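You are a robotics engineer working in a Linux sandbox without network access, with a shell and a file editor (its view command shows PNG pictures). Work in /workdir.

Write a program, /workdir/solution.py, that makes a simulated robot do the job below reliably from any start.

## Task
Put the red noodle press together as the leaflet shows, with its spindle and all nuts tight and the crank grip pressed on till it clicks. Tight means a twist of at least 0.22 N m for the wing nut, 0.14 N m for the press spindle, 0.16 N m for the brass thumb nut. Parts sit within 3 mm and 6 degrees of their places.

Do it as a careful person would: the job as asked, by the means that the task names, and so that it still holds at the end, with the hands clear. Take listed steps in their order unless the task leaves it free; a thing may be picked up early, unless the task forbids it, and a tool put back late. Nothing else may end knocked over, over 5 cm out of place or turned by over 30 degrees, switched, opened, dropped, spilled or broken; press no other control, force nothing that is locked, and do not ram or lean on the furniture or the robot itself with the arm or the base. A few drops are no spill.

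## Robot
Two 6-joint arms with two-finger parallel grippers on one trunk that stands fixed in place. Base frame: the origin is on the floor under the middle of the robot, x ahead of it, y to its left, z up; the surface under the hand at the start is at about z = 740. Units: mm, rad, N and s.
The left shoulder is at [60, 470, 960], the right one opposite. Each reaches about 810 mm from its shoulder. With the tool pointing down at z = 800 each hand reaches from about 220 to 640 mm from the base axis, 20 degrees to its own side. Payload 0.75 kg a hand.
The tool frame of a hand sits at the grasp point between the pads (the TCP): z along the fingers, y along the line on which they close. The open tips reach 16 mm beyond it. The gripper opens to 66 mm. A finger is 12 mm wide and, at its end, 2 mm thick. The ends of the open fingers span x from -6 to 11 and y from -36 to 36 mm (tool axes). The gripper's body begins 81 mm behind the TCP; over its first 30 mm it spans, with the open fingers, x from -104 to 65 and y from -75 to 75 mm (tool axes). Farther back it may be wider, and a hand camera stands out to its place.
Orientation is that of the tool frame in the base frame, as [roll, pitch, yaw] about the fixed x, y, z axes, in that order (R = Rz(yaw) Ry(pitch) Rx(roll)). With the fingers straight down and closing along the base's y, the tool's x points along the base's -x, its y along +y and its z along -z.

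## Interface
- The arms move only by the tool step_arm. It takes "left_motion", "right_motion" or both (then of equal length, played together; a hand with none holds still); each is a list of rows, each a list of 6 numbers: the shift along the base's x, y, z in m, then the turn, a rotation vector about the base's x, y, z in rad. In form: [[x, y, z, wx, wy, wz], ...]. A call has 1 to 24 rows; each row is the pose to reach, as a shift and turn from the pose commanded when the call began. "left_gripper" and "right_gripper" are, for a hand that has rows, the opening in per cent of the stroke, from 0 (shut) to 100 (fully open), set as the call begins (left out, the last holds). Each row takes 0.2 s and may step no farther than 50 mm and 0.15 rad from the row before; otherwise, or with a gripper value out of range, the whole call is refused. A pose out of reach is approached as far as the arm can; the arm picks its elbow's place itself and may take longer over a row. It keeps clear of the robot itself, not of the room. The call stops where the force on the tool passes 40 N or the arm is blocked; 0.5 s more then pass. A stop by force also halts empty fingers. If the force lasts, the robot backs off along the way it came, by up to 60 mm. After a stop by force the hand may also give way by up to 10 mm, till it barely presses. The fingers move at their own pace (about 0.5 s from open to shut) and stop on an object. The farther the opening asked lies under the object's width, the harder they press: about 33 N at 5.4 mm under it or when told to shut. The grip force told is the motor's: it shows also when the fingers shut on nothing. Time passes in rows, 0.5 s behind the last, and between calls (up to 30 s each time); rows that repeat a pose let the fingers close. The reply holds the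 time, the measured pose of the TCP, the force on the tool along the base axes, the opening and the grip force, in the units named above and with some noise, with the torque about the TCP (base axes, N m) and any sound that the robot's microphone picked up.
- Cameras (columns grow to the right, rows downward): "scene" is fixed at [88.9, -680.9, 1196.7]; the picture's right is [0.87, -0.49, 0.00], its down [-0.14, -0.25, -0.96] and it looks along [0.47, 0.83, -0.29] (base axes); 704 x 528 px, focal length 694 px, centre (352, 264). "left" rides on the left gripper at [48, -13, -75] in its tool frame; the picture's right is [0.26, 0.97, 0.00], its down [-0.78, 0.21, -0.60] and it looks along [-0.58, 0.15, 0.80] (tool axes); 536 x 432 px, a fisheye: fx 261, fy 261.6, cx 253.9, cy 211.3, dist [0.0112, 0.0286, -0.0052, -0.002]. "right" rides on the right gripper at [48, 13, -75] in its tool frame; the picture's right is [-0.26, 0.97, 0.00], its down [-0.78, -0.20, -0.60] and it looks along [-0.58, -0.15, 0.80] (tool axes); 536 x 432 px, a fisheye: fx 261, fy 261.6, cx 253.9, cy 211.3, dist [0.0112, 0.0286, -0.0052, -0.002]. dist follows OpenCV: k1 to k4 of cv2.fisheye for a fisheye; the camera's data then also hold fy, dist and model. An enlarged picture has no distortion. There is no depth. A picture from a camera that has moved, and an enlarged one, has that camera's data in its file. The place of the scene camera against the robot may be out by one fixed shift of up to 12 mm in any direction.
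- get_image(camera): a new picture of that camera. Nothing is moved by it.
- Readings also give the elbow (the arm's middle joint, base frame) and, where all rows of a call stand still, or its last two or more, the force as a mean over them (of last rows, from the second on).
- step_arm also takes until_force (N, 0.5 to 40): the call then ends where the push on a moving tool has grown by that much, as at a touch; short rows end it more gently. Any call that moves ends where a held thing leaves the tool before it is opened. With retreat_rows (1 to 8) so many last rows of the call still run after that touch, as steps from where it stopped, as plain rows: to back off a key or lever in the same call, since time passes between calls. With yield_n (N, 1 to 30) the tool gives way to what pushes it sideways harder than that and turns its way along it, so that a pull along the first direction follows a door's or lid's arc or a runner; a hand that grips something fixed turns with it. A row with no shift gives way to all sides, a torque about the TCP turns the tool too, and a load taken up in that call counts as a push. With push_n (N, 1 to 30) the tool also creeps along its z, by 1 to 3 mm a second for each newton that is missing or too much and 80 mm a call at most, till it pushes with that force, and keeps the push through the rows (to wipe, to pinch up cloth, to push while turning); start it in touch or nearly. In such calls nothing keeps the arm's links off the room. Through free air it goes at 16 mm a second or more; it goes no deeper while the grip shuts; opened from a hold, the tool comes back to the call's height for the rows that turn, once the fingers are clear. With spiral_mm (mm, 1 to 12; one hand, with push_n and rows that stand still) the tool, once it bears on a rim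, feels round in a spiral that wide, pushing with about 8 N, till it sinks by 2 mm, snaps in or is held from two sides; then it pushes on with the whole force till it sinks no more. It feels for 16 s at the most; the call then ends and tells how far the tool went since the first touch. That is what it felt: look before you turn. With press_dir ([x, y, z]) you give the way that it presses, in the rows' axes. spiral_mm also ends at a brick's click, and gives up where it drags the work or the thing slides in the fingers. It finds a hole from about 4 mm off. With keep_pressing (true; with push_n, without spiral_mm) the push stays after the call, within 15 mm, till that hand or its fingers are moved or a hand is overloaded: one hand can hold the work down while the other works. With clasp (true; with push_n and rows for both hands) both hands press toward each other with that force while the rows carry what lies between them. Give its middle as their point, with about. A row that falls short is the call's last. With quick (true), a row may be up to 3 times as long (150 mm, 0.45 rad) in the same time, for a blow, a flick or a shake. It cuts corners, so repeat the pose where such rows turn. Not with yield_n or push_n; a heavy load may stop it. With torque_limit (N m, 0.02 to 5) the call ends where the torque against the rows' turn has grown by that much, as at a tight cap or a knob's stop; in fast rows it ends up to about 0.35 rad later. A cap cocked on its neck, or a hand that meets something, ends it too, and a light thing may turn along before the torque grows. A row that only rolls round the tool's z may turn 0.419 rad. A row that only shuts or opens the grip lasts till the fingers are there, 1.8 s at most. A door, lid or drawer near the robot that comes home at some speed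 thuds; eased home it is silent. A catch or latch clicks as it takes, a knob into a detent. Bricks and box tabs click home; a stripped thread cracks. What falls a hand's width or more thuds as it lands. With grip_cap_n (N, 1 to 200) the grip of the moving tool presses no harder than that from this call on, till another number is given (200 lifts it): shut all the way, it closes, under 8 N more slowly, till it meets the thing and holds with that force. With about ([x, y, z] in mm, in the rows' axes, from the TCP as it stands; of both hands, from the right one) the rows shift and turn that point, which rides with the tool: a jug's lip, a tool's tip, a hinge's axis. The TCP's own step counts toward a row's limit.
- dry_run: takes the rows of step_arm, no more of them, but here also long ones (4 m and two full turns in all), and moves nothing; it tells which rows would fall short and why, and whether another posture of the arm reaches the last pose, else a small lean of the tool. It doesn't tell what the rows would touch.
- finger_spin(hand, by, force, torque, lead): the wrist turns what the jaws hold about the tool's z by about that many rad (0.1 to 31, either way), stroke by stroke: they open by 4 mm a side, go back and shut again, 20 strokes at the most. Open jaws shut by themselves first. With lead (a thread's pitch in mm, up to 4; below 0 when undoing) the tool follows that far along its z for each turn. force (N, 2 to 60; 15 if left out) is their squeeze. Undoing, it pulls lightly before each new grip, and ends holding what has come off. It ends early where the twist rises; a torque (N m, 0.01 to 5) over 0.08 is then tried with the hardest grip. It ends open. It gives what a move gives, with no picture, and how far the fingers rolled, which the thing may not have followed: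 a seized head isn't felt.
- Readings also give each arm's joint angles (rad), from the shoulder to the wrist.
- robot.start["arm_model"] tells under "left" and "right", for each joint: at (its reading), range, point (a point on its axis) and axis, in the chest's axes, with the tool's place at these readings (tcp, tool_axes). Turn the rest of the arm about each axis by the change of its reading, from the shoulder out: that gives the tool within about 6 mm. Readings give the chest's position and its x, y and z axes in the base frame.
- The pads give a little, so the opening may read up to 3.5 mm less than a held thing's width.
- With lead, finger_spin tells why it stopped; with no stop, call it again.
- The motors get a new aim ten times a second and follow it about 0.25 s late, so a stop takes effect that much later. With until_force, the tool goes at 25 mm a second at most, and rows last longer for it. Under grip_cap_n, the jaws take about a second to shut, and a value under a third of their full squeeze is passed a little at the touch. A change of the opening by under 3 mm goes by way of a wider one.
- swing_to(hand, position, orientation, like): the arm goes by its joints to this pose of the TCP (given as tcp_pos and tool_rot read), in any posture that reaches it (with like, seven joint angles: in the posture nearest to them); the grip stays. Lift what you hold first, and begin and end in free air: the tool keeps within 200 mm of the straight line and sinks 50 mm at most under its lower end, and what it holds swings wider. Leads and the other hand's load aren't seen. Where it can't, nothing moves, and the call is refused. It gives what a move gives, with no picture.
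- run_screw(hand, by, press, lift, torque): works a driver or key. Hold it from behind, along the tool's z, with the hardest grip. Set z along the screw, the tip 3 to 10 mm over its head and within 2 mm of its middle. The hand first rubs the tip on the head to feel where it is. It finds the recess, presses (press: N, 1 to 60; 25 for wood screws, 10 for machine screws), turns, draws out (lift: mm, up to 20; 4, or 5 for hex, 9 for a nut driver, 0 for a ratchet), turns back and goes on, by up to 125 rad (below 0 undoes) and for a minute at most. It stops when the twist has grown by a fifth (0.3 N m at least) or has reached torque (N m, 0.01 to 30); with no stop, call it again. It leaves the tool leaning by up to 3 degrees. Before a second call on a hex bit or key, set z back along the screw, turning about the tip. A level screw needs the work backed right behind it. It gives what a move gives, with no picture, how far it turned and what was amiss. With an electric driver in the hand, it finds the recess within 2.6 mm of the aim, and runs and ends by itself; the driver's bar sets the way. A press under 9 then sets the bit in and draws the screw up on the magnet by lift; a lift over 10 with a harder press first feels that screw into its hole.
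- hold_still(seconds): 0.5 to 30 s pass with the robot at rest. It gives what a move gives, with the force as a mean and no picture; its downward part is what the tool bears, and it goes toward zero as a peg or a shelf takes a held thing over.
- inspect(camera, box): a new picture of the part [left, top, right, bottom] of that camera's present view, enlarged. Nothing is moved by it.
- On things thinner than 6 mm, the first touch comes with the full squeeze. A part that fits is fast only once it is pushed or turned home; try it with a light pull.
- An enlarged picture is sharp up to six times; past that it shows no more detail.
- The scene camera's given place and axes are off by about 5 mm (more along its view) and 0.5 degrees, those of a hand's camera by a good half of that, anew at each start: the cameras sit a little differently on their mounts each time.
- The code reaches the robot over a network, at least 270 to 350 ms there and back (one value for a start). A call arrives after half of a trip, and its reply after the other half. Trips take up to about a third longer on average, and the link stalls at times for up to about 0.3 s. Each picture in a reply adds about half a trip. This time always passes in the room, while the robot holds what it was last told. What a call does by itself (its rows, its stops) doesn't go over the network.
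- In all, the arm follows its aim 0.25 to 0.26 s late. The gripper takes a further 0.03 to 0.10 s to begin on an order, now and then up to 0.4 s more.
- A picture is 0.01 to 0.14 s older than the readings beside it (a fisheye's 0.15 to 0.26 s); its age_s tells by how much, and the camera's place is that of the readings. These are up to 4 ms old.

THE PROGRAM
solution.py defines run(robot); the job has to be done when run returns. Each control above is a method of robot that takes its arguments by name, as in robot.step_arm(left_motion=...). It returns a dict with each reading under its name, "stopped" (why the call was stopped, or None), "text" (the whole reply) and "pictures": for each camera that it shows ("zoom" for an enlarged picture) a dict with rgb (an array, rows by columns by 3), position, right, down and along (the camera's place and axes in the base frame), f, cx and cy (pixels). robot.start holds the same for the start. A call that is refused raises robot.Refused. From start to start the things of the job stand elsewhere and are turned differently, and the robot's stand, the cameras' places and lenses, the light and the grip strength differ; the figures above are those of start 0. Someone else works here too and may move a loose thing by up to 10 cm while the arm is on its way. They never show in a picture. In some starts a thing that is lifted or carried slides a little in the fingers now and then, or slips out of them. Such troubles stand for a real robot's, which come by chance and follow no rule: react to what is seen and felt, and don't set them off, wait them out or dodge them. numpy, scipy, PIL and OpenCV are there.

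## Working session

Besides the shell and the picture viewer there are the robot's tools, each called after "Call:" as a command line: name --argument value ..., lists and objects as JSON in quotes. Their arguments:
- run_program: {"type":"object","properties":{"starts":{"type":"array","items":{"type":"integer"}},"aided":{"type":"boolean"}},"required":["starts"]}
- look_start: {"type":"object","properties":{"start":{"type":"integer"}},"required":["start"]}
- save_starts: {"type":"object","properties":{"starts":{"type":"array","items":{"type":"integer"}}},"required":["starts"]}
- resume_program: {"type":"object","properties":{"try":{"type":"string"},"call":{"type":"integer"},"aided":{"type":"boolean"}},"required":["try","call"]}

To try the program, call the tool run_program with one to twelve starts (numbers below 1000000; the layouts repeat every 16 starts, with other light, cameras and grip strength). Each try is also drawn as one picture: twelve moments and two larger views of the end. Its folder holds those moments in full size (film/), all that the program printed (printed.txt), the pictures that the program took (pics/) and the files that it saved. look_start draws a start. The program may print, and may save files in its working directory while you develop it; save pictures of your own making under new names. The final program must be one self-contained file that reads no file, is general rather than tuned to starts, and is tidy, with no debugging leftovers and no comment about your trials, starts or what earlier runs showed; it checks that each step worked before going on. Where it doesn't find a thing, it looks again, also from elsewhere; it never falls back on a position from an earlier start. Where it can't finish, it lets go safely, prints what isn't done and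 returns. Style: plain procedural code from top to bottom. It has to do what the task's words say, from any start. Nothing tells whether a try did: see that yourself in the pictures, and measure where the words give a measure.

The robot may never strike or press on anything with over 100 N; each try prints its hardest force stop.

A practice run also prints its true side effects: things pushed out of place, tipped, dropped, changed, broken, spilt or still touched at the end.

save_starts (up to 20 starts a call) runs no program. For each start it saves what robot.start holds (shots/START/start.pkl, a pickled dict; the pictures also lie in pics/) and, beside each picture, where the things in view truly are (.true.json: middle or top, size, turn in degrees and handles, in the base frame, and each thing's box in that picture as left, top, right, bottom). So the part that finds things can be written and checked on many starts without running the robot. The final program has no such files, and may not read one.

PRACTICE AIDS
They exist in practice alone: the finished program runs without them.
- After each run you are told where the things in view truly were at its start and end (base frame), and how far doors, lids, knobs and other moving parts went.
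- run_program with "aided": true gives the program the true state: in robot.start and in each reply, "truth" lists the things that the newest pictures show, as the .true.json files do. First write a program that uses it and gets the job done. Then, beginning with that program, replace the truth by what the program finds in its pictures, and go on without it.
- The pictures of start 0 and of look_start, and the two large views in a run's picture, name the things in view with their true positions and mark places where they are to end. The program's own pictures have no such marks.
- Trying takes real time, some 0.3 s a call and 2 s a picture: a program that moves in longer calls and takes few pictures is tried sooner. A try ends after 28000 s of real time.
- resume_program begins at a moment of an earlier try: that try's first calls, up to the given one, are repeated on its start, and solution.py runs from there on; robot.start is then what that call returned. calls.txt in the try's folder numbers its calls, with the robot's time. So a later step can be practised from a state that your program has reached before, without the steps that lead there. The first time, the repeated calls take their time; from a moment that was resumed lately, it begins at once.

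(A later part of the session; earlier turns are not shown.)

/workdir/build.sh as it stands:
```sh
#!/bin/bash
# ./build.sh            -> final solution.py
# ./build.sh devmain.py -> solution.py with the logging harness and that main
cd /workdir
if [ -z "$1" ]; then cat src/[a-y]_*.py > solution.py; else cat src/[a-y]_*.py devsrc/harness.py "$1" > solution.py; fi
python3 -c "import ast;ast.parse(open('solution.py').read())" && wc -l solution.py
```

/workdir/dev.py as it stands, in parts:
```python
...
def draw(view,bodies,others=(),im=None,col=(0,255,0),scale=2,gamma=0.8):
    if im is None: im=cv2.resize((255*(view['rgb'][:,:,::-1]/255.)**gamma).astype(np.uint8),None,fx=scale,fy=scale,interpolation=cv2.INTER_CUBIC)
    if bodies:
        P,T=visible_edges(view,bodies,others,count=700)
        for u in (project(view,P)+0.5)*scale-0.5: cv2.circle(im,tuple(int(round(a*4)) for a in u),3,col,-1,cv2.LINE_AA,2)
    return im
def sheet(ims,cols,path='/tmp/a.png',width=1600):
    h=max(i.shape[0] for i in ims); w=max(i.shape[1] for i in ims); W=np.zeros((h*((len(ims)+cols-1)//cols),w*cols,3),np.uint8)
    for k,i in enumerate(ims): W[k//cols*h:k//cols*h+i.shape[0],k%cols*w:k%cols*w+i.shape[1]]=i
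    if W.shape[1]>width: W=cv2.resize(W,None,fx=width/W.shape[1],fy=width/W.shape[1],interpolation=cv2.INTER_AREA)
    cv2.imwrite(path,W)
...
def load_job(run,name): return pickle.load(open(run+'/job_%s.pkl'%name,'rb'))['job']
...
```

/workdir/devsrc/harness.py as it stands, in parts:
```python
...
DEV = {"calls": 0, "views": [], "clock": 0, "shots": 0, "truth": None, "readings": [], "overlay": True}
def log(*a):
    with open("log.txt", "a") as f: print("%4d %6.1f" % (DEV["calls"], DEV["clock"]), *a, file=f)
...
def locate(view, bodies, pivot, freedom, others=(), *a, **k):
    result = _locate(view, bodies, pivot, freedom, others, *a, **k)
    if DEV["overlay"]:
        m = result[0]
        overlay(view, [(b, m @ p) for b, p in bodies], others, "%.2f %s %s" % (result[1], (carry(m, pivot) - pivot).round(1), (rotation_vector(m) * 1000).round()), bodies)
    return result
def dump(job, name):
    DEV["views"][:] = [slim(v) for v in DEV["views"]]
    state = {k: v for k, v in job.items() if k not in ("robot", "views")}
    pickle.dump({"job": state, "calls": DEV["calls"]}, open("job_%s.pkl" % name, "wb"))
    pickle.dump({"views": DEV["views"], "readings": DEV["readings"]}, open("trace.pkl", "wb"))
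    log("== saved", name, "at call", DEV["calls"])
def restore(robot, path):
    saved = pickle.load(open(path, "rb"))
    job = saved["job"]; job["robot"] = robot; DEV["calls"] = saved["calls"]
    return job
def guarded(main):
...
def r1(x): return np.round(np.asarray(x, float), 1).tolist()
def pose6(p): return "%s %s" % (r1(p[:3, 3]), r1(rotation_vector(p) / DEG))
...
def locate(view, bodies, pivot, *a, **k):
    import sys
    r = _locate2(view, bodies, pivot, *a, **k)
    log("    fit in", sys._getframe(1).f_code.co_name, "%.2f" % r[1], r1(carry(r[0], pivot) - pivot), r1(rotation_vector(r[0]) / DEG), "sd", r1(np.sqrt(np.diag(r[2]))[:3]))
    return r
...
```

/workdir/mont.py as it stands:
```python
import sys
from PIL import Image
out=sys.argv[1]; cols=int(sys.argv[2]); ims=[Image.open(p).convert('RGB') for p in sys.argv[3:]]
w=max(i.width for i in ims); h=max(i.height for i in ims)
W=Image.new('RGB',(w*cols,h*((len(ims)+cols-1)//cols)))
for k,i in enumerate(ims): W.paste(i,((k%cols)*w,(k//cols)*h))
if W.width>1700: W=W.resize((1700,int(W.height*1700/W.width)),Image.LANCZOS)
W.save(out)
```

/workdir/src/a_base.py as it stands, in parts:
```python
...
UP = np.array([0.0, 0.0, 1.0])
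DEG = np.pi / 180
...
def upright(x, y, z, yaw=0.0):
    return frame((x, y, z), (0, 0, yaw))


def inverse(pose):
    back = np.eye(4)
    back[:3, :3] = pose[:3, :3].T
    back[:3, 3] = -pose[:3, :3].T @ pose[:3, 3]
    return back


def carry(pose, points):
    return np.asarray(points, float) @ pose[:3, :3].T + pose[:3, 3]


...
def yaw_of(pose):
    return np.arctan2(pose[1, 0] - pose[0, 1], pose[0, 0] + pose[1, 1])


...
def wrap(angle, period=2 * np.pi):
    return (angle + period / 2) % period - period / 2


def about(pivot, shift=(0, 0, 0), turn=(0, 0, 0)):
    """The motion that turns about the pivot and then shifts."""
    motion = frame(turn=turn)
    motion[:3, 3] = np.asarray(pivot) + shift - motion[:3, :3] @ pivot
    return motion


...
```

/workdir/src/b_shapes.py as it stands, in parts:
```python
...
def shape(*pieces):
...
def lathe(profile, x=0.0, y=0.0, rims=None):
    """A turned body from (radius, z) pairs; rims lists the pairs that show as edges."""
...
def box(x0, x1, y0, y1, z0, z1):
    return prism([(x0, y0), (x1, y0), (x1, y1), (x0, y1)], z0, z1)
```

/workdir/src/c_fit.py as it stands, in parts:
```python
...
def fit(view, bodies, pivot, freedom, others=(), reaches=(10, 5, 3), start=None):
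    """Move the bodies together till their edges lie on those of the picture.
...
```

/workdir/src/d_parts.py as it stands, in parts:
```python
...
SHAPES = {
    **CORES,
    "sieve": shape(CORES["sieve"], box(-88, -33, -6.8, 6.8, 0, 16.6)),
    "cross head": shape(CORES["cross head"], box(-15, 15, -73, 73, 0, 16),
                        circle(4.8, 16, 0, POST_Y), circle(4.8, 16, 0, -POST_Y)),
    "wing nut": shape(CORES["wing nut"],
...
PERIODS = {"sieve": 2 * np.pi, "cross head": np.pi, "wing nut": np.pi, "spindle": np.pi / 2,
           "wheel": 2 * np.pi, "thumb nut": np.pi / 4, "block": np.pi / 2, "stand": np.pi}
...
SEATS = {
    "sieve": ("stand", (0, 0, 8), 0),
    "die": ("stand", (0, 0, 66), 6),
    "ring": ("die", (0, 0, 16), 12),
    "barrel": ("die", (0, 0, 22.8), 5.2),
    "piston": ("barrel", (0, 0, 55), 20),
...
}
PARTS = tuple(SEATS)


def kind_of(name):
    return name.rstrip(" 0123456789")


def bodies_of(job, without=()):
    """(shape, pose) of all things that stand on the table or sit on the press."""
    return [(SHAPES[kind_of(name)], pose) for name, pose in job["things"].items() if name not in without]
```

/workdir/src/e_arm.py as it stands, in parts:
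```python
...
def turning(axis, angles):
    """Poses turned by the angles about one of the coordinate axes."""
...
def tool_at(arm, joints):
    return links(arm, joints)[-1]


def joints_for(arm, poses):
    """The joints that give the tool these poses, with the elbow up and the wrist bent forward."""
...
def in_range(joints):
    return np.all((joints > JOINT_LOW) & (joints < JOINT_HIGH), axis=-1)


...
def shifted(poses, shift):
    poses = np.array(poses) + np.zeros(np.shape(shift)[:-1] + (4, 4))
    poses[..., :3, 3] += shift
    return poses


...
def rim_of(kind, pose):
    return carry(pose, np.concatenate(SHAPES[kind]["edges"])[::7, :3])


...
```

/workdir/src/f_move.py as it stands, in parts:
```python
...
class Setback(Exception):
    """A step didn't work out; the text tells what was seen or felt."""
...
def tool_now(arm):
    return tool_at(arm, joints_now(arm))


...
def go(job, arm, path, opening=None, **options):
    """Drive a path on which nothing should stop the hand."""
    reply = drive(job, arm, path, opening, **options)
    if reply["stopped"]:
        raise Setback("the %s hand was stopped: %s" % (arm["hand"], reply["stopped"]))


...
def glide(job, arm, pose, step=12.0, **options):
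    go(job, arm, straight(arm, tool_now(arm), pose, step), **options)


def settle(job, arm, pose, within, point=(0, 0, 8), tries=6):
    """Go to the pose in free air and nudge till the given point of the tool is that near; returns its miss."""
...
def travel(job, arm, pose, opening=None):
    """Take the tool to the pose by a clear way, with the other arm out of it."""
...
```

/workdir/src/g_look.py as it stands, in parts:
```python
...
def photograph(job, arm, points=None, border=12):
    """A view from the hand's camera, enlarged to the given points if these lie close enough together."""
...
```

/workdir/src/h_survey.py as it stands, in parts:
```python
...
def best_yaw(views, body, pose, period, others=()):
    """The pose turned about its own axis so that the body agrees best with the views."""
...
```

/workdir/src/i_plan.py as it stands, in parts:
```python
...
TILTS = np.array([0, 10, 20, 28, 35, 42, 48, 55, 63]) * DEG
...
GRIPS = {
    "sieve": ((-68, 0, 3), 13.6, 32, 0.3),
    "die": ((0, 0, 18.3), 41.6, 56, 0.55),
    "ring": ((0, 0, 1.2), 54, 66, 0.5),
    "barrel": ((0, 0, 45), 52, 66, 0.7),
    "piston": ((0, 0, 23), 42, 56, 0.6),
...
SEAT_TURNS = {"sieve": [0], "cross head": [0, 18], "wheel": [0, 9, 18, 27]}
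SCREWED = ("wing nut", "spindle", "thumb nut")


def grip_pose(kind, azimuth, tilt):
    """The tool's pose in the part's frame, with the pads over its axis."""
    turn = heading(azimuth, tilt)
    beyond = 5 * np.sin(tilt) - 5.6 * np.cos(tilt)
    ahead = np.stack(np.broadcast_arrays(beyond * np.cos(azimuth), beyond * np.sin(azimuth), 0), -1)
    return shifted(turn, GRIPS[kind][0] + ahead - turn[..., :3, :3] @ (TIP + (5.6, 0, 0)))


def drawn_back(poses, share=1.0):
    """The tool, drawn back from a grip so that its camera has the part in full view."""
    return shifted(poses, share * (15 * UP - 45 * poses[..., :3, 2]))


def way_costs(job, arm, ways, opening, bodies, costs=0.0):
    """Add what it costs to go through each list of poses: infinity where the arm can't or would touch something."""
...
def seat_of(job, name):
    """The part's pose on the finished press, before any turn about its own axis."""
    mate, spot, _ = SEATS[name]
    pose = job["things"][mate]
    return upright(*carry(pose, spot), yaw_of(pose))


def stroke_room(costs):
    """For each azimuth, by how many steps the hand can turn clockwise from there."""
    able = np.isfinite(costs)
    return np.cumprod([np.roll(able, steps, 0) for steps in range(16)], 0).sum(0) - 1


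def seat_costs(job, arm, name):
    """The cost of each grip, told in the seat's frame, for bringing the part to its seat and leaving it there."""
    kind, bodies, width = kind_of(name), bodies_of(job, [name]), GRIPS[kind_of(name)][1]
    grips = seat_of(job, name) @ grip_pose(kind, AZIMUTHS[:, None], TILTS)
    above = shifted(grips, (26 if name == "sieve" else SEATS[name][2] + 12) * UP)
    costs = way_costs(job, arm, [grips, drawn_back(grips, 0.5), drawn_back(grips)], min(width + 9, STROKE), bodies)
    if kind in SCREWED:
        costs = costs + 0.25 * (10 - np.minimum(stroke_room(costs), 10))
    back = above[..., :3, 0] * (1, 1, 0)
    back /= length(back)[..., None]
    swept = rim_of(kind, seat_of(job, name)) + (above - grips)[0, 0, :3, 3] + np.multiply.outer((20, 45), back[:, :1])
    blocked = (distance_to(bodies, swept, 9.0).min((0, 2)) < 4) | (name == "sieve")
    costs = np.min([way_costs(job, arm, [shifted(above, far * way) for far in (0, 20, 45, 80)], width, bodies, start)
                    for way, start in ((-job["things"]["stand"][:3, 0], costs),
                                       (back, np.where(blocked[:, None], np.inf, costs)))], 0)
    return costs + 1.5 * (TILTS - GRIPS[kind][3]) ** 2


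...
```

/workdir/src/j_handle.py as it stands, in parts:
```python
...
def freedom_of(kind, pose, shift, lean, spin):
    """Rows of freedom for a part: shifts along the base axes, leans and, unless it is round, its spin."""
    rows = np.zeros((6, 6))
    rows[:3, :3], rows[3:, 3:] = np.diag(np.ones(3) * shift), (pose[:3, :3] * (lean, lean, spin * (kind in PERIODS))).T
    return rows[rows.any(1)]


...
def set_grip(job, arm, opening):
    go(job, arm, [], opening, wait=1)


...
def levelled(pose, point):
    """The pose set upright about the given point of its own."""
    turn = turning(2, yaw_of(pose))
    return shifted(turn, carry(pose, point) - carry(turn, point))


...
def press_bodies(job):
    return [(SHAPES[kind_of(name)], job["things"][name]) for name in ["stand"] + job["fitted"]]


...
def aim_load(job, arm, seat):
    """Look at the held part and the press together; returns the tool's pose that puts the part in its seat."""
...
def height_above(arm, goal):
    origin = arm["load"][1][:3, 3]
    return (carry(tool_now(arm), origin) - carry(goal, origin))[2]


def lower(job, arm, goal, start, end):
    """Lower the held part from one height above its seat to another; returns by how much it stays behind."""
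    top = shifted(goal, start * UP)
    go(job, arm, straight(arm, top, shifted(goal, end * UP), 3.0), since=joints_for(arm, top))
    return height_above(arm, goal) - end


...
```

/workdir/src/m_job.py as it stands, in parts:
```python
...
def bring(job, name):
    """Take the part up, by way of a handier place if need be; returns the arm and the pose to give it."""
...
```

```bash
cd /workdir
cat > src/k_screw.py <<'E'
# ---------------------------------------------------------------- screwing
# The arms can't bring a hand straight above the press, so a slanting hand swings round the screw's axis.

SWING_STEP = 5 * DEG


def turning_grip(kind, axis, azimuth, tilt):
    """The tool's pose for a stroke; the fingers reach a little farther than for carrying."""
    ahead = np.stack(np.broadcast_arrays(np.cos(azimuth), np.sin(azimuth), 0), -1)
    return shifted(grip_pose(kind, azimuth, tilt), axis + (6 if kind == "wing nut" else 2) * ahead)


def stroke_opening(kind):
    return 50 if kind == "wing nut" else GRIPS[kind][1] + 12


def stroke_ranges(job, name):
    """For each arm that reaches the part, its longest clockwise stroke: (arm, tilt, first azimuth, span)."""
    kind, ranges = kind_of(name), []
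    azimuths = np.arange(0, 2 * np.pi, SWING_STEP)
    ends = [turning_grip(kind, axis, azimuths[:, None], TILTS)
            for axis in (seat_of(job, name)[:3, 3], job["things"][name][:3, 3] + 5 * UP)]
    for arm in job["arms"].values():
        stretched = joints_for(arm, np.stack(ends))[..., 2].min(0) < 0.82
        costs = way_costs(job, arm, ends, stroke_opening(kind), bodies_of(job, [name]), np.where(stretched, np.inf, 0))
        room = stroke_room(costs, 30)
        side, tilt = np.unravel_index((room - 6 * (TILTS - GRIPS[kind][3]) ** 2).argmax(), room.shape)
        if room[side, tilt] > 2:
            ranges.append((arm, TILTS[tilt], azimuths[side], room[side, tilt] * SWING_STEP))
    if not ranges:
        raise Setback("no hand can turn the %s" % kind)
    return ranges


def choose_stroke(ranges, wings, snug, busy):
    """The stroke that turns the part farthest. Across the wings the pads hold only while the nut runs freely."""
    strokes = []
    for arm, tilt, first, span in ranges:
        for delay in np.arange(0, span - 0.1, SWING_STEP):
            lag = 0 if wings is None else (wings - first + delay + 20 * DEG) % np.pi - 20 * DEG
            gain = span - delay - snug * max(22 * DEG - lag, 0)
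            penalty = 9 * (lag > 100 * DEG) + snug * 3 * (lag > 65 * DEG or gain < 0.15) + 0.8 * (arm is not busy)
            strokes.append((gain - penalty, arm, tilt, first - delay, span - delay))
    return max(strokes, key=lambda stroke: stroke[0])[1:]


def swing(arm, start, axis, angle, sink):
    """The joints on the tool's way clockwise round an upright axis, sinking as it goes."""
    shares = np.linspace(0, 1, int(abs(angle) / 0.13) + 2)
    return joints_for(arm, np.array([about(axis, -sink * share * UP, -angle * share * UP) @ start for share in shares]))


def turn(job, arm, kind, start, axis, angle, opening=None):
    """Turn what the fingers hold, or will hold when shut; returns the tool's new goal."""
    path = swing(arm, start, axis, angle, THREADS[kind][0] * angle / (2 * np.pi))
    go(job, arm, path[1:], opening, wait=int(opening is not None), since=path[0])
    return tool_at(arm, path[-1])


def swing_back(job, arm, kind, goal, axis):
    """Take the open hand round the part to where the next stroke begins."""
    path = swing(arm, goal, axis, wrap(yaw_of(goal @ inverse(tool_now(arm))) - 2.4) + 2.4, 0)[::-1]
    raised = joints_for(arm, shifted(tool_at(arm, path), 4 * UP))
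    go(job, arm, np.r_[raised[:-1], path[-1:]], stroke_opening(kind), wait=1)


def sight_on_thread(job, arm, name, pose):
    """The pose of a part on its thread as this hand's camera shows it."""
    kind = kind_of(name)
    marks = rim_of(kind, pose)
    view = photograph(job, arm, marks[marks[:, 2] > carry(pose, GRIPS[kind][0])[2] - 25], 20)
    screens, pivot = view["fingers"] + press_bodies(job), carry(pose, GRIPS[kind][0])
    likeliest = best_yaw([view], SHAPES[kind], pose, PERIODS[kind], screens)
    results = []
    for trial in likeliest @ turning(2, np.arange(0, PERIODS[kind] - 0.1, np.pi / 6)):
        motion, share, _ = locate(view, [(SHAPES[kind], trial)], pivot, freedom_of(kind, trial, 1.2, 0.003, 0.12), screens)
        results.append((share, motion @ trial))
        if share > 0.53:
            break
    share, pose = max(results, key=lambda result: result[0])
    if share < 0.35:
        raise Setback("the %s isn't seen on its thread" % kind)
    return levelled(pose, GRIPS[kind][0])


E
python3 - <<'E'
p='src/i_plan.py'; s=open(p).read()
s=s.replace('def stroke_room(costs):','def stroke_room(costs, most):').replace('for steps in range(16)]','for steps in range(most + 1)]').replace('np.minimum(stroke_room(costs), 10))','stroke_room(costs, 10))')
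s=s.replace('SCREWED = ("wing nut", "spindle", "thumb nut")\n','').replace('if kind in SCREWED','if kind in THREADS')
open(p,'w').write(s)
p='src/d_parts.py'; s=open(p).read()
s=s.replace('PARTS = tuple(SEATS)\n','''PARTS = tuple(SEATS)
# The pitch of each thread, and how far above its seat the part meets it.
THREADS = {"wing nut": (1.25, 8.0), "spindle": (3.0, 30.0), "thumb nut": (1.25, 6.0)}
''')
open(p,'w').write(s)
E
cat > devsrc/m6.py <<'E'
def tr(job, word):
    job["robot"].get_image(camera="scene")
    return [(t["foot_top_z"][0], t["yaw"], t["tilt"]) for t in DEV["truth"] if word in t["name"] and t["centre"][2] > 850]
def fm(arm): return "F%s Mz%.2f w%.1f" % (r1(arm["force"]), arm["moment"][2], arm["opening"])
def main(robot):
    job = restore(robot, "/workdir/runs/019_start1/job_tight.pkl")
    job["fitted"].append("wing nut 1"); job["things"]["wing nut 1"] = upright(*seat_of(job, "wing nut 1")[:3, 3], -145 * DEG)
    name = kind = "spindle"
    arm, seat = bring(job, name)
    depth = SEATS[name][2]
    travel(job, arm, shifted(seat @ inverse(arm["load"][1]), (depth + 14) * UP))
    goal = aim_load(job, arm, seat)
    glide(job, arm, shifted(goal, (depth + 7) * UP), 4.0)
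    settle(job, arm, shifted(goal, (depth + 3) * UP), 0.6, arm["load"][1][:3, 3])
    job["goal"] = goal; job["hand"] = arm["hand"]
    log(tr(job, "spindle")); dump(job, "above")
    a = 3
    for b in range(-3, -40, -5):
        behind = lower(job, arm, goal, depth + a, depth + b); log(tr(job, "spindle")); a = b
        if behind > 6: break
    axis = (goal @ arm["load"][1])[:3, 3]
    start = shifted(goal, (depth + b) * UP)
    for k in range(5):
        if not in_range(swing(arm, start, axis, 0.35, 0)).all() or swing(arm, start, axis, 0.35, 0)[-1, 2] < 0.75: break
        start = turn(job, arm, kind, start, axis, 0.35)
        log("turned", height_above(arm, goal), fm(arm), tr(job, "spindle"))
    h = height_above(arm, goal)
    name, held = arm["load"]; job["things"][name] = pose = levelled(tool_now(arm) @ held, GRIPS[kind][0]); arm["load"] = None
    set_grip(job, arm, 40); log(tr(job, "spindle")); dump(job, "started")
    ranges = stroke_ranges(job, name); log([(r[0]["hand"], r1(np.array(r[1:]) / DEG)) for r in ranges])
    glide(job, arm, drawn_back(tool_now(arm)))
    busy = None
    for stroke in range(8):
        arm, tilt, first, span = choose_stroke(ranges, None, False, busy or arm)
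        goal = turning_grip(kind, pose[:3, 3], first, tilt)
        if busy is None: travel(job, arm, drawn_back(goal), 40); glide(job, arm, drawn_back(goal, 0.2))
        else: swing_back(job, arm, kind, goal, pose[:3, 3])
        busy = arm
        pose = sight_on_thread(job, arm, name, pose); log("seen", pose6(pose))
        goal = turning_grip(kind, pose[:3, 3], first, tilt)
        settle(job, arm, goal, 1.5)
        turn(job, arm, kind, goal, pose[:3, 3], span, 0)
        log("turned", fm(arm), tr(job, "spindle"))
    job["things"][name] = pose
    dump(job, "eight")
run = guarded(main)
E
./build.sh devsrc/m6.py
```

```text
1682 solution.py
```

Call:
resume_program --try "019_start1" --call 463 --aided true

```text
start 1: the program ran to its end; ended at 1090 s after 94 calls; force stops 0; side effects: sp spindle is still touched; picture: runs/020_start1/film.png
truly, at the start (base frame, mm): blue catch sieve middle [335.0, -55.0, 749.0], turned -3.0 degrees; brass noodle die middle [425.0, 70.0, 754.0], turned 25.0 degrees; orange sealing ring middle [249.0, 127.0, 743.0], turned -136.0 degrees; steel dough barrel middle [550.0, 162.0, 777.0], turned 57.0 degrees; white piston middle [621.0, 53.0, 757.0], turned -17.0 degrees; red cross head middle [335.0, 204.0, 750.0], turned 1.0 degrees; black hand wheel middle [577.0, -208.0, 755.0], turned -122.0 degrees; wing nut middle [310.0, -156.0, 751.0], turned -51.0 degrees; wing nut middle [335.0, 51.0, 751.0], turned 131.0 degrees; press spindle middle [451.0, -218.0, 811.0], turned -90.0 degrees; brass thumb nut middle [409.0, -108.0, 750.0], turned 55.0 degrees; wooden crank grip middle [624.0, 136.0, 758.0], turned 84.0 degrees; green cracker tub middle [331.0, -327.0, 774.0], turned -101.0 degrees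; blue cracker tub middle [426.0, -327.0, 774.0], turned -83.0 degrees; red cracker tub middle [331.0, -415.0, 774.0], turned -110.0 degrees; purple cracker tub middle [521.0, -327.0, 774.0], turned -65.0 degrees
truly, at the end (base frame, mm): blue catch sieve middle [484.0, -22.0, 756.0], turned -90.0 degrees; brass noodle die middle [511.0, -24.0, 820.0], turned 8.0 degrees; orange sealing ring middle [511.0, -23.0, 825.0], turned 104.0 degrees; steel dough barrel middle [511.0, -24.0, 866.0], turned 37.0 degrees; white piston middle [511.0, -24.0, 901.0], turned 32.0 degrees; red cross head middle [510.0, -24.0, 950.0], turned 90.0 degrees; black hand wheel middle [577.0, -208.0, 755.0], turned -122.0 degrees; wing nut middle [511.0, 35.0, 967.0], turned -145.0 degrees; wing nut middle [335.0, 51.0, 751.0], turned 131.0 degrees; press spindle middle [510.0, -24.0, 989.0], turned 53.0 degrees; brass thumb nut middle [409.0, -108.0, 750.0], turned 55.0 degrees; wooden crank grip middle [624.0, 136.0, 758.0], turned 84.0 degrees; press leaflet middle [792.0, 6.0, 873.0], turned -83.0 degrees; purple cracker tub middle [521.0, -327.0, 774.0], turned -65.0 degrees; blue cracker tub middle [426.0, -327.0, 774.0], turned -83.0 degrees; green cracker tub middle [331.0, -327.0, 774.0], turned -101.0 degrees
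truly, parts that move: brown carton left bottom flap turns from 90 (shut) to 0 (open) degrees: 0 at the start, 0 to 0 on the way, 0 at the end
```

```bash
cd /workdir; cut -c1-200 runs/020_start1/log.txt | grep -v "STOPPED" | cut -c6-
```

```text
   0.0   plan_move spindle right az 130 tilt 48 to [513.3, -30.5, 918.0] [0.0, 0.0, 39.3] True
 936.0     fit in sight_part 0.50 [2.3, -2.0, -2.9] [-0.3, -0.4, 0.4] sd [0.3, 0.4, 0.3]
 941.5   settle miss 0.53/0.9 F[2.3, 0.4, 2.2]
 942.8   set_grip 0 -> 26.9
 950.6     fit in sight_load 0.45 [-0.1, 0.7, 0.6] [0.6, -0.0, 0.4] sd [0.2, 0.4, 0.1]
 950.6     fit in sight_load 0.51 [0.2, 1.5, 2.7] [2.5, -0.7, 0.3] sd [0.2, 0.4, 0.1]
 950.6     fit in sight_press 0.62 [0.6, -1.8, 0.8] [0.3, 0.1, -0.1] sd [0.2, 0.5, 0.6]
 955.1   settle miss 0.65/0.6 F[10.0, 6.3, 0.8]
 955.1 [(964.0, -141.0, 3)]
 955.1 == saved above at call 477
 957.1   lower 45.0>39.0 behind -1.0 side [-0.4, 1.8] F[11.5, 9.6, 3.1]
 957.1 [(957.0, -141.0, 2)]
 958.8   lower 39.0>34.0 behind -1.1 side [-0.2, 1.5] F[10.7, 8.9, 1.8]
 958.8 [(952.0, -141.0, 1)]
 960.6   lower 34.0>29.0 behind -0.8 side [-0.4, 1.4] F[9.9, 6.6, 1.4]
 960.6 [(947.0, -141.0, 1)]
 962.3   lower 29.0>24.0 behind -2.2 side [-0.3, 1.2] F[10.9, 8.5, 1.9]
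 962.3 [(941.0, -141.0, 1)]
 964.1   lower 24.0>19.0 behind -1.2 side [-0.6, 1.4] F[10.6, 8.1, 0.6]
 964.1 [(937.0, -141.0, 1)]
 965.9   lower 19.0>14.0 behind -1.4 side [0.0, 0.7] F[11.7, 7.2, 2.2]
 965.9 [(932.0, -141.0, 0)]
 967.7   lower 14.0>9.0 behind 3.5 side [0.2, 1.6] F[8.5, 4.9, 6.0]
 967.7 [(932.0, -142.0, 0)]
 969.4   lower 9.0>4.0 behind 8.5 side [0.6, 2.3] F[5.8, 3.2, 7.4]
 969.4 [(932.0, -142.0, 0)]
 971.4 turned 12.226076186688601 F[6.8, 4.6, 3.6] Mz0.10 w26.9 [(932.0, -162.0, 0)]
 973.4 turned 12.087636926939467 F[-2.6, -4.0, -1.9] Mz0.08 w27.2 [(932.0, 178.0, 0)]
 975.3 turned 11.893805938751257 F[-2.0, -6.0, 0.4] Mz0.09 w27.2 [(932.0, 158.0, 0)]
 977.3 turned 11.495831741935945 F[-3.5, -7.8, 1.2] Mz0.12 w27.2 [(931.0, 138.0, 0)]
 979.9   set_grip 40 -> 40.1
 979.9 [(931.0, 138.0, 0)]
 979.9 == saved started at call 503
 979.9 [('left', [55.0, 340.0, 60.0]), ('right', [55.0, 95.0, 100.0])]
 990.7     fit in sight_on_thread 0.40 [-0.7, -0.0, -0.1] [0.0, -0.0, 8.5] sd [0.1, 0.2, 0.1]
 990.7     fit in sight_on_thread 0.41 [-0.6, 0.2, -2.3] [0.0, -0.1, -7.0] sd [0.1, 0.3, 0.1]
 990.7     fit in sight_on_thread 0.36 [-0.7, 0.2, -2.3] [-0.0, -0.1, 0.9] sd [0.1, 0.3, 0.1]
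 990.7 seen [514.0, -32.7, 928.0] [0.0, 0.0, 57.9]
 993.2   settle miss 1.18/1.5 F[1.4, 1.0, 3.0]
 997.3 turned F[-4.8, -8.9, -1.4] Mz0.08 w27.2 [(930.0, 38.0, 0)]
1002.5     fit in sight_on_thread 0.46 [-0.1, 0.8, -0.8] [0.0, -0.1, -4.5] sd [0.1, 0.3, 0.0]
1002.5     fit in sight_on_thread 0.41 [-0.1, 0.6, -0.8] [0.0, -0.1, -8.5] sd [0.1, 0.3, 0.0]
1002.5     fit in sight_on_thread 0.44 [-0.1, 0.7, -0.8] [0.0, -0.1, 9.1] sd [0.1, 0.3, 0.0]
1002.5 seen [513.9, -31.9, 927.2] [0.0, 0.0, 128.4]
1007.0   settle miss 0.78/1.5 F[-3.9, -1.5, -0.3]
1011.1 turned F[-6.2, -10.2, -0.4] Mz0.05 w26.9 [(929.0, -64.0, 0)]
1016.1     fit in sight_on_thread 0.48 [-0.2, -0.1, -1.0] [0.0, -0.1, 1.1] sd [0.1, 0.3, 0.0]
1016.1     fit in sight_on_thread 0.43 [-0.0, 0.1, -1.0] [0.0, -0.1, 5.0] sd [0.1, 0.3, 0.0]
1016.1     fit in sight_on_thread 0.37 [-0.1, -0.1, -1.0] [0.0, -0.1, 0.3] sd [0.1, 0.3, 0.0]
1016.1 seen [513.8, -32.0, 926.3] [-0.0, -0.0, -155.5]
1022.7   settle miss 1.73/1.5 F[-1.5, -1.4, -3.8]
1026.9 turned F[-4.3, -9.1, -0.1] Mz0.08 w26.9 [(928.0, -163.0, 0)]
1032.5     fit in sight_on_thread 0.48 [0.0, -0.1, -1.3] [0.0, -0.1, -6.1] sd [0.1, 0.3, 0.0]
1032.5     fit in sight_on_thread 0.41 [-0.0, -0.3, -1.3] [0.0, -0.1, 4.3] sd [0.1, 0.3, 0.0]
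1032.5     fit in sight_on_thread 0.41 [-0.0, -0.4, -1.3] [0.0, -0.1, -9.9] sd [0.1, 0.3, 0.0]
1032.5 seen [513.8, -32.1, 925.0] [-0.0, -0.0, -161.6]
1034.9   settle miss 1.09/1.5 F[2.6, 2.1, 2.7]
1039.0 turned F[-3.8, -9.4, -3.4] Mz0.06 w26.9 [(927.0, 96.0, 0)]
1043.8     fit in sight_on_thread 0.51 [0.2, 0.1, -1.5] [0.0, -0.1, 3.1] sd [0.1, 0.3, 0.0]
1043.8     fit in sight_on_thread 0.38 [0.3, -0.0, -1.5] [0.0, -0.1, -0.1] sd [0.1, 0.3, 0.0]
1043.8     fit in sight_on_thread 0.43 [0.2, 0.0, -1.5] [0.0, -0.1, 5.0] sd [0.1, 0.3, 0.0]
1043.8 seen [514.0, -32.1, 923.5] [0.0, 0.0, -83.6]
1046.2   settle miss 1.44/1.5 F[-10.1, -6.3, -2.1]
1050.2 turned F[-4.1, -8.7, -0.7] Mz0.04 w27.2 [(926.0, -7.0, 0)]
1055.0     fit in sight_on_thread 0.51 [-0.3, -0.2, -1.1] [0.0, -0.1, 1.4] sd [0.1, 0.3, 0.0]
1055.0     fit in sight_on_thread 0.38 [-0.3, -0.2, -1.1] [0.1, -0.1, -4.1] sd [0.1, 0.3, 0.0]
1055.0     fit in sight_on_thread 0.37 [-0.3, -0.2, -1.1] [0.0, -0.1, -0.6] sd [0.1, 0.3, 0.0]
1055.0 seen [513.8, -32.3, 922.4] [0.0, 0.0, -7.2]
1060.5   settle miss 0.94/1.5 F[-1.7, -1.4, -2.5]
1064.6 turned F[-3.6, -9.1, 0.5] Mz0.11 w26.9 [(925.0, -107.0, 0)]
1069.4     fit in sight_on_thread 0.46 [0.3, 1.1, -0.9] [0.0, -0.1, 5.2] sd [0.1, 0.3, 0.0]
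1069.4     fit in sight_on_thread 0.44 [0.1, -0.1, -0.9] [0.0, -0.2, -1.9] sd [0.1, 0.3, 0.0]
1069.4     fit in sight_on_thread 0.39 [0.1, -0.2, -0.9] [0.0, -0.1, -2.1] sd [0.1, 0.3, 0.0]
1069.4 seen [514.1, -31.2, 921.5] [0.0, 0.0, 73.0]
1074.0   settle miss 1.67/1.5 F[-0.1, -0.9, -4.2]
1078.0 turned F[-3.1, -9.4, 0.0] Mz0.12 w26.9 [(924.0, 152.0, 0)]
1082.8     fit in sight_on_thread 0.49 [-0.2, -0.9, -1.0] [0.0, -0.1, -8.8] sd [0.1, 0.3, 0.0]
1082.8     fit in sight_on_thread 0.43 [-0.2, -0.9, -1.0] [0.0, -0.1, 0.9] sd [0.1, 0.3, 0.0]
1082.8     fit in sight_on_thread 0.41 [0.3, 1.1, -1.1] [0.0, -0.1, 10.0] sd [0.1, 0.3, 0.0]
1082.8 seen [514.0, -32.1, 920.5] [0.0, 0.0, 64.3]
1085.2   settle miss 1.47/1.5 F[-10.2, -6.1, -0.8]
1089.3 turned F[-4.5, -8.9, -0.5] Mz0.07 w26.9 [(922.0, 53.0, 0)]
1089.3 == saved eight at call 557
```

```bash
cd /workdir
ls runs/020_start1/fits | head -30 | tr '\n' ' '; f=(runs/020_start1/fits/*); python3 mont.py /tmp/a.png 3 ${f[0]} ${f[2]} ${f[3]} ${f[4]} ${f[13]} ${f[16]}
```

```text
0466_001.jpg 0473_002.jpg 0473_003.jpg 0473_004.jpg 0508_005.jpg 0508_006.jpg 0508_007.jpg 0513_008.jpg 0513_009.jpg 0513_010.jpg 0520_011.jpg 0520_012.jpg 0520_013.jpg 0529_014.jpg 0529_015.jpg 0529_016.jpg 0534_017.jpg 0534_018.jpg 0534_019.jpg 0539_020.jpg 0539_021.jpg 0539_022.jpg 0547_023.jpg 0547_024.jpg 0547_025.jpg 0554_026.jpg 0554_027.jpg 0554_028.jpg 
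```

View /tmp/a.png

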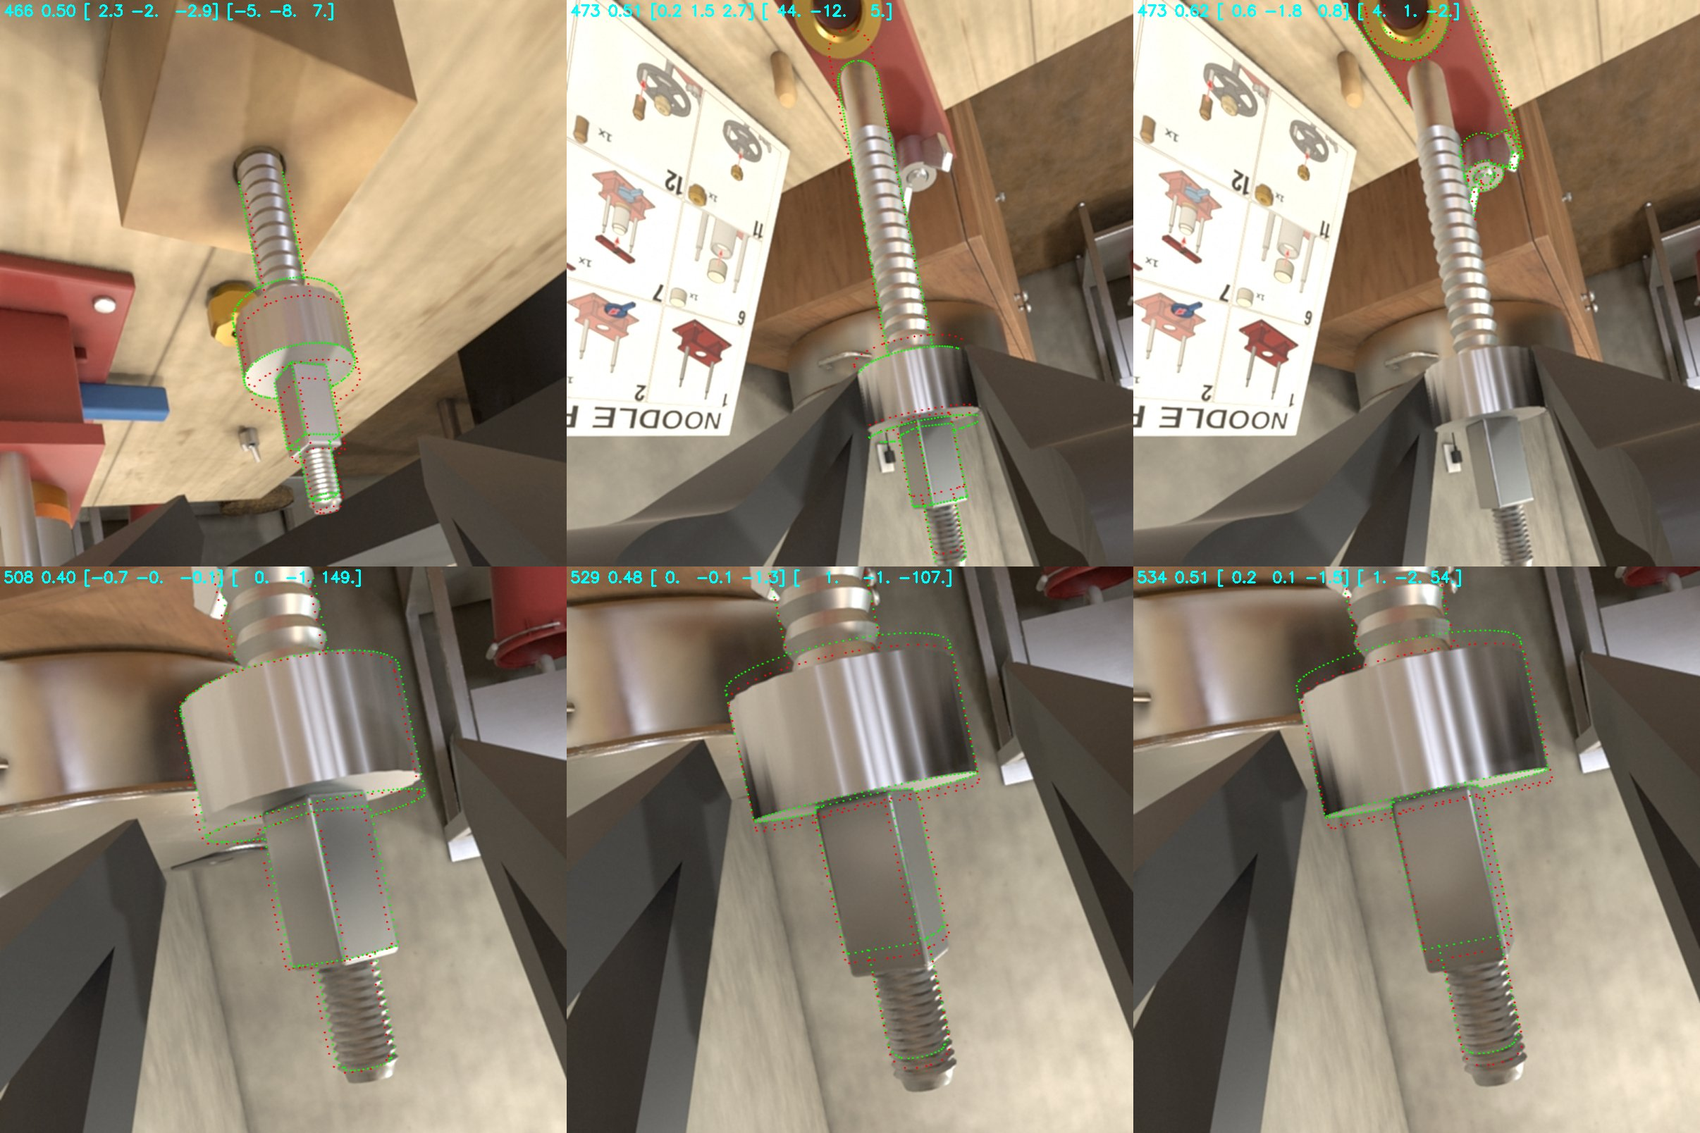

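```bash
cd /workdir; cat >> dev.py <<'E'
def run_views(run):
    "views of a (resumed) run, by call number"
    t=pickle.load(open(run+'/trace.pkl','rb')); out={}
    calls=[l.split() for l in open(run+'/calls.txt')]
    files=[f for f in sorted(glob.glob(run+'/pics/*.png'),key=lambda f:int(f.split('/')[-1].split('_')[0])) if '/000_' not in f and 'scene' not in f]
    vs=[v for v in t['views'] if v['call']>0 and 'hand' in v]
    files=files[len(files)-len(vs):]
    for v,f in zip(vs,files):
        v=dict(v); v['rgb']=cv2.imread(f)[:,:,::-1].copy(); v['tone']=cv2.GaussianBlur(v['rgb'].astype(np.float32)+25,(0,0),0.9); v['file']=f; out[v['call']]=v
    return out
def refine(make,params,items,steps,rounds=2,free=(1,1,1,0.01,0.01,0.05),pivot=(0,0,0)):
    "items: [view,pose,screens]; coordinate search on the shape's numbers"
    def score(p,keep=False):
        body=make(**p); tot=[]
        for it in items:
            m,s,_=fit(it[0],[(body,it[1])],carry(it[1],pivot),np.diag(free),it[2],(8,4,3)); tot.append(s)
            if keep: it[1]=m@it[1]
        return np.mean(tot) if not keep else np.round(tot,2)
    print('start',score(params,True))
    for r in range(rounds):
        for k,st in steps.items():
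            c=[(score({**params,k:params[k]+d*st/(1+r)}),params[k]+d*st/(1+r)) for d in (-2,-1,0,1,2)]
            params[k]=round(max(c)[1],2); score(params,True)
        print(params,score(params,True),flush=True)
    return make(**params)
E
cat > /tmp/t5.py <<'E'
exec(open('/workdir/dev.py').read())
V=run_views('runs/020_start1'); print([(k,v['file'][-14:]) for k,v in V.items()])
def make(c0,c1,q1,half,rs,rp,lp,rt,rc):
    return shape(lathe([(rp-0.8,0),(rp,0.8),(rp,lp),(rs,lp),(rs,c0),(rc,c0),(rc,c1)],rims=[0,5,6]),lathe([(rt,q1),(rt,133),(rt-1,134)],rims=[2]),box(-half,half,-half,half,c1,q1))
job=load_job('runs/020_start1','above'); arm=job['arms']['right']
items=[[V[c],upright(513.9,-32,z,y*DEG),V[c]['fingers']] for c,z,y in ((508,930.5,138),(513,929.5,38),(520,928.5,-64),(529,927.5,-163),(534,926.3,96),(539,925,-7),(547,924,-107),(554,923,152))]
items.append([V[473],tool_at(arm,V[473]['read']+arm['offsets'])@arm['load'][1],V[473]['fingers']])
b=refine(make,dict(c0=86,c1=99.5,q1=119.5,half=4.9,rs=5.8,rp=5.3,lp=22,rt=3.8,rc=14),items,dict(c0=0.5,c1=0.5,q1=0.5,half=0.15,rt=0.15,rs=0.2,rp=0.2,rc=0.15),pivot=(0,0,95))
print([(it[1][:3,3].round(1),round(yaw_of(it[1])/DEG)) for it in items])
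sheet([draw(it[0],[(b,it[1])],it[2],scale=1.3) for it in (items[1],items[4],items[8])],3)
E
time OMP_NUM_THREADS=1 python3 /tmp/t5.py
```

```text
[(466, 's/523_zoom.png'), (473, 's/531_zoom.png'), (508, 's/566_zoom.png'), (513, 's/571_zoom.png'), (520, 's/578_zoom.png'), (529, 's/587_zoom.png'), (534, 's/592_zoom.png'), (539, 's/597_zoom.png'), (547, 's/605_zoom.png'), (554, 's/612_zoom.png')]
start [0.46 0.45 0.46 0.48 0.49 0.5  0.48 0.47 0.52]
{'c0': 85.5, 'c1': 99.5, 'q1': 120.5, 'half': 4.75, 'rs': 5.8, 'rp': 5.1, 'lp': 22, 'rt': 3.8, 'rc': 14.0} [0.63 0.63 0.62 0.63 0.62 0.6  0.56 0.6  0.64]
{'c0': 85.5, 'c1': 99.5, 'q1': 120.5, 'half': 4.75, 'rs': 5.8, 'rp': 5.1, 'lp': 22, 'rt': 3.88, 'rc': 14.0} [0.62 0.64 0.62 0.63 0.62 0.6  0.56 0.61 0.64]
[(array([514.3, -32.4, 930.5]), 137), (array([514.4, -31.8, 929.7]), 38), (array([514.2, -32.1, 928.8]), -63), (array([514.1, -32.3, 927.5]), -161), (array([514.5, -32. , 926. ]), 99), (array([513.9, -31.8, 924.9]), -7), (array([514.3, -32.2, 924. ]), -106), (array([514.2, -32. , 923. ]), 150), (array([513.1, -28.4, 976.9]), 39)]
real	0m16.730s
user	0m16.403s
sys	0m0.117s
```

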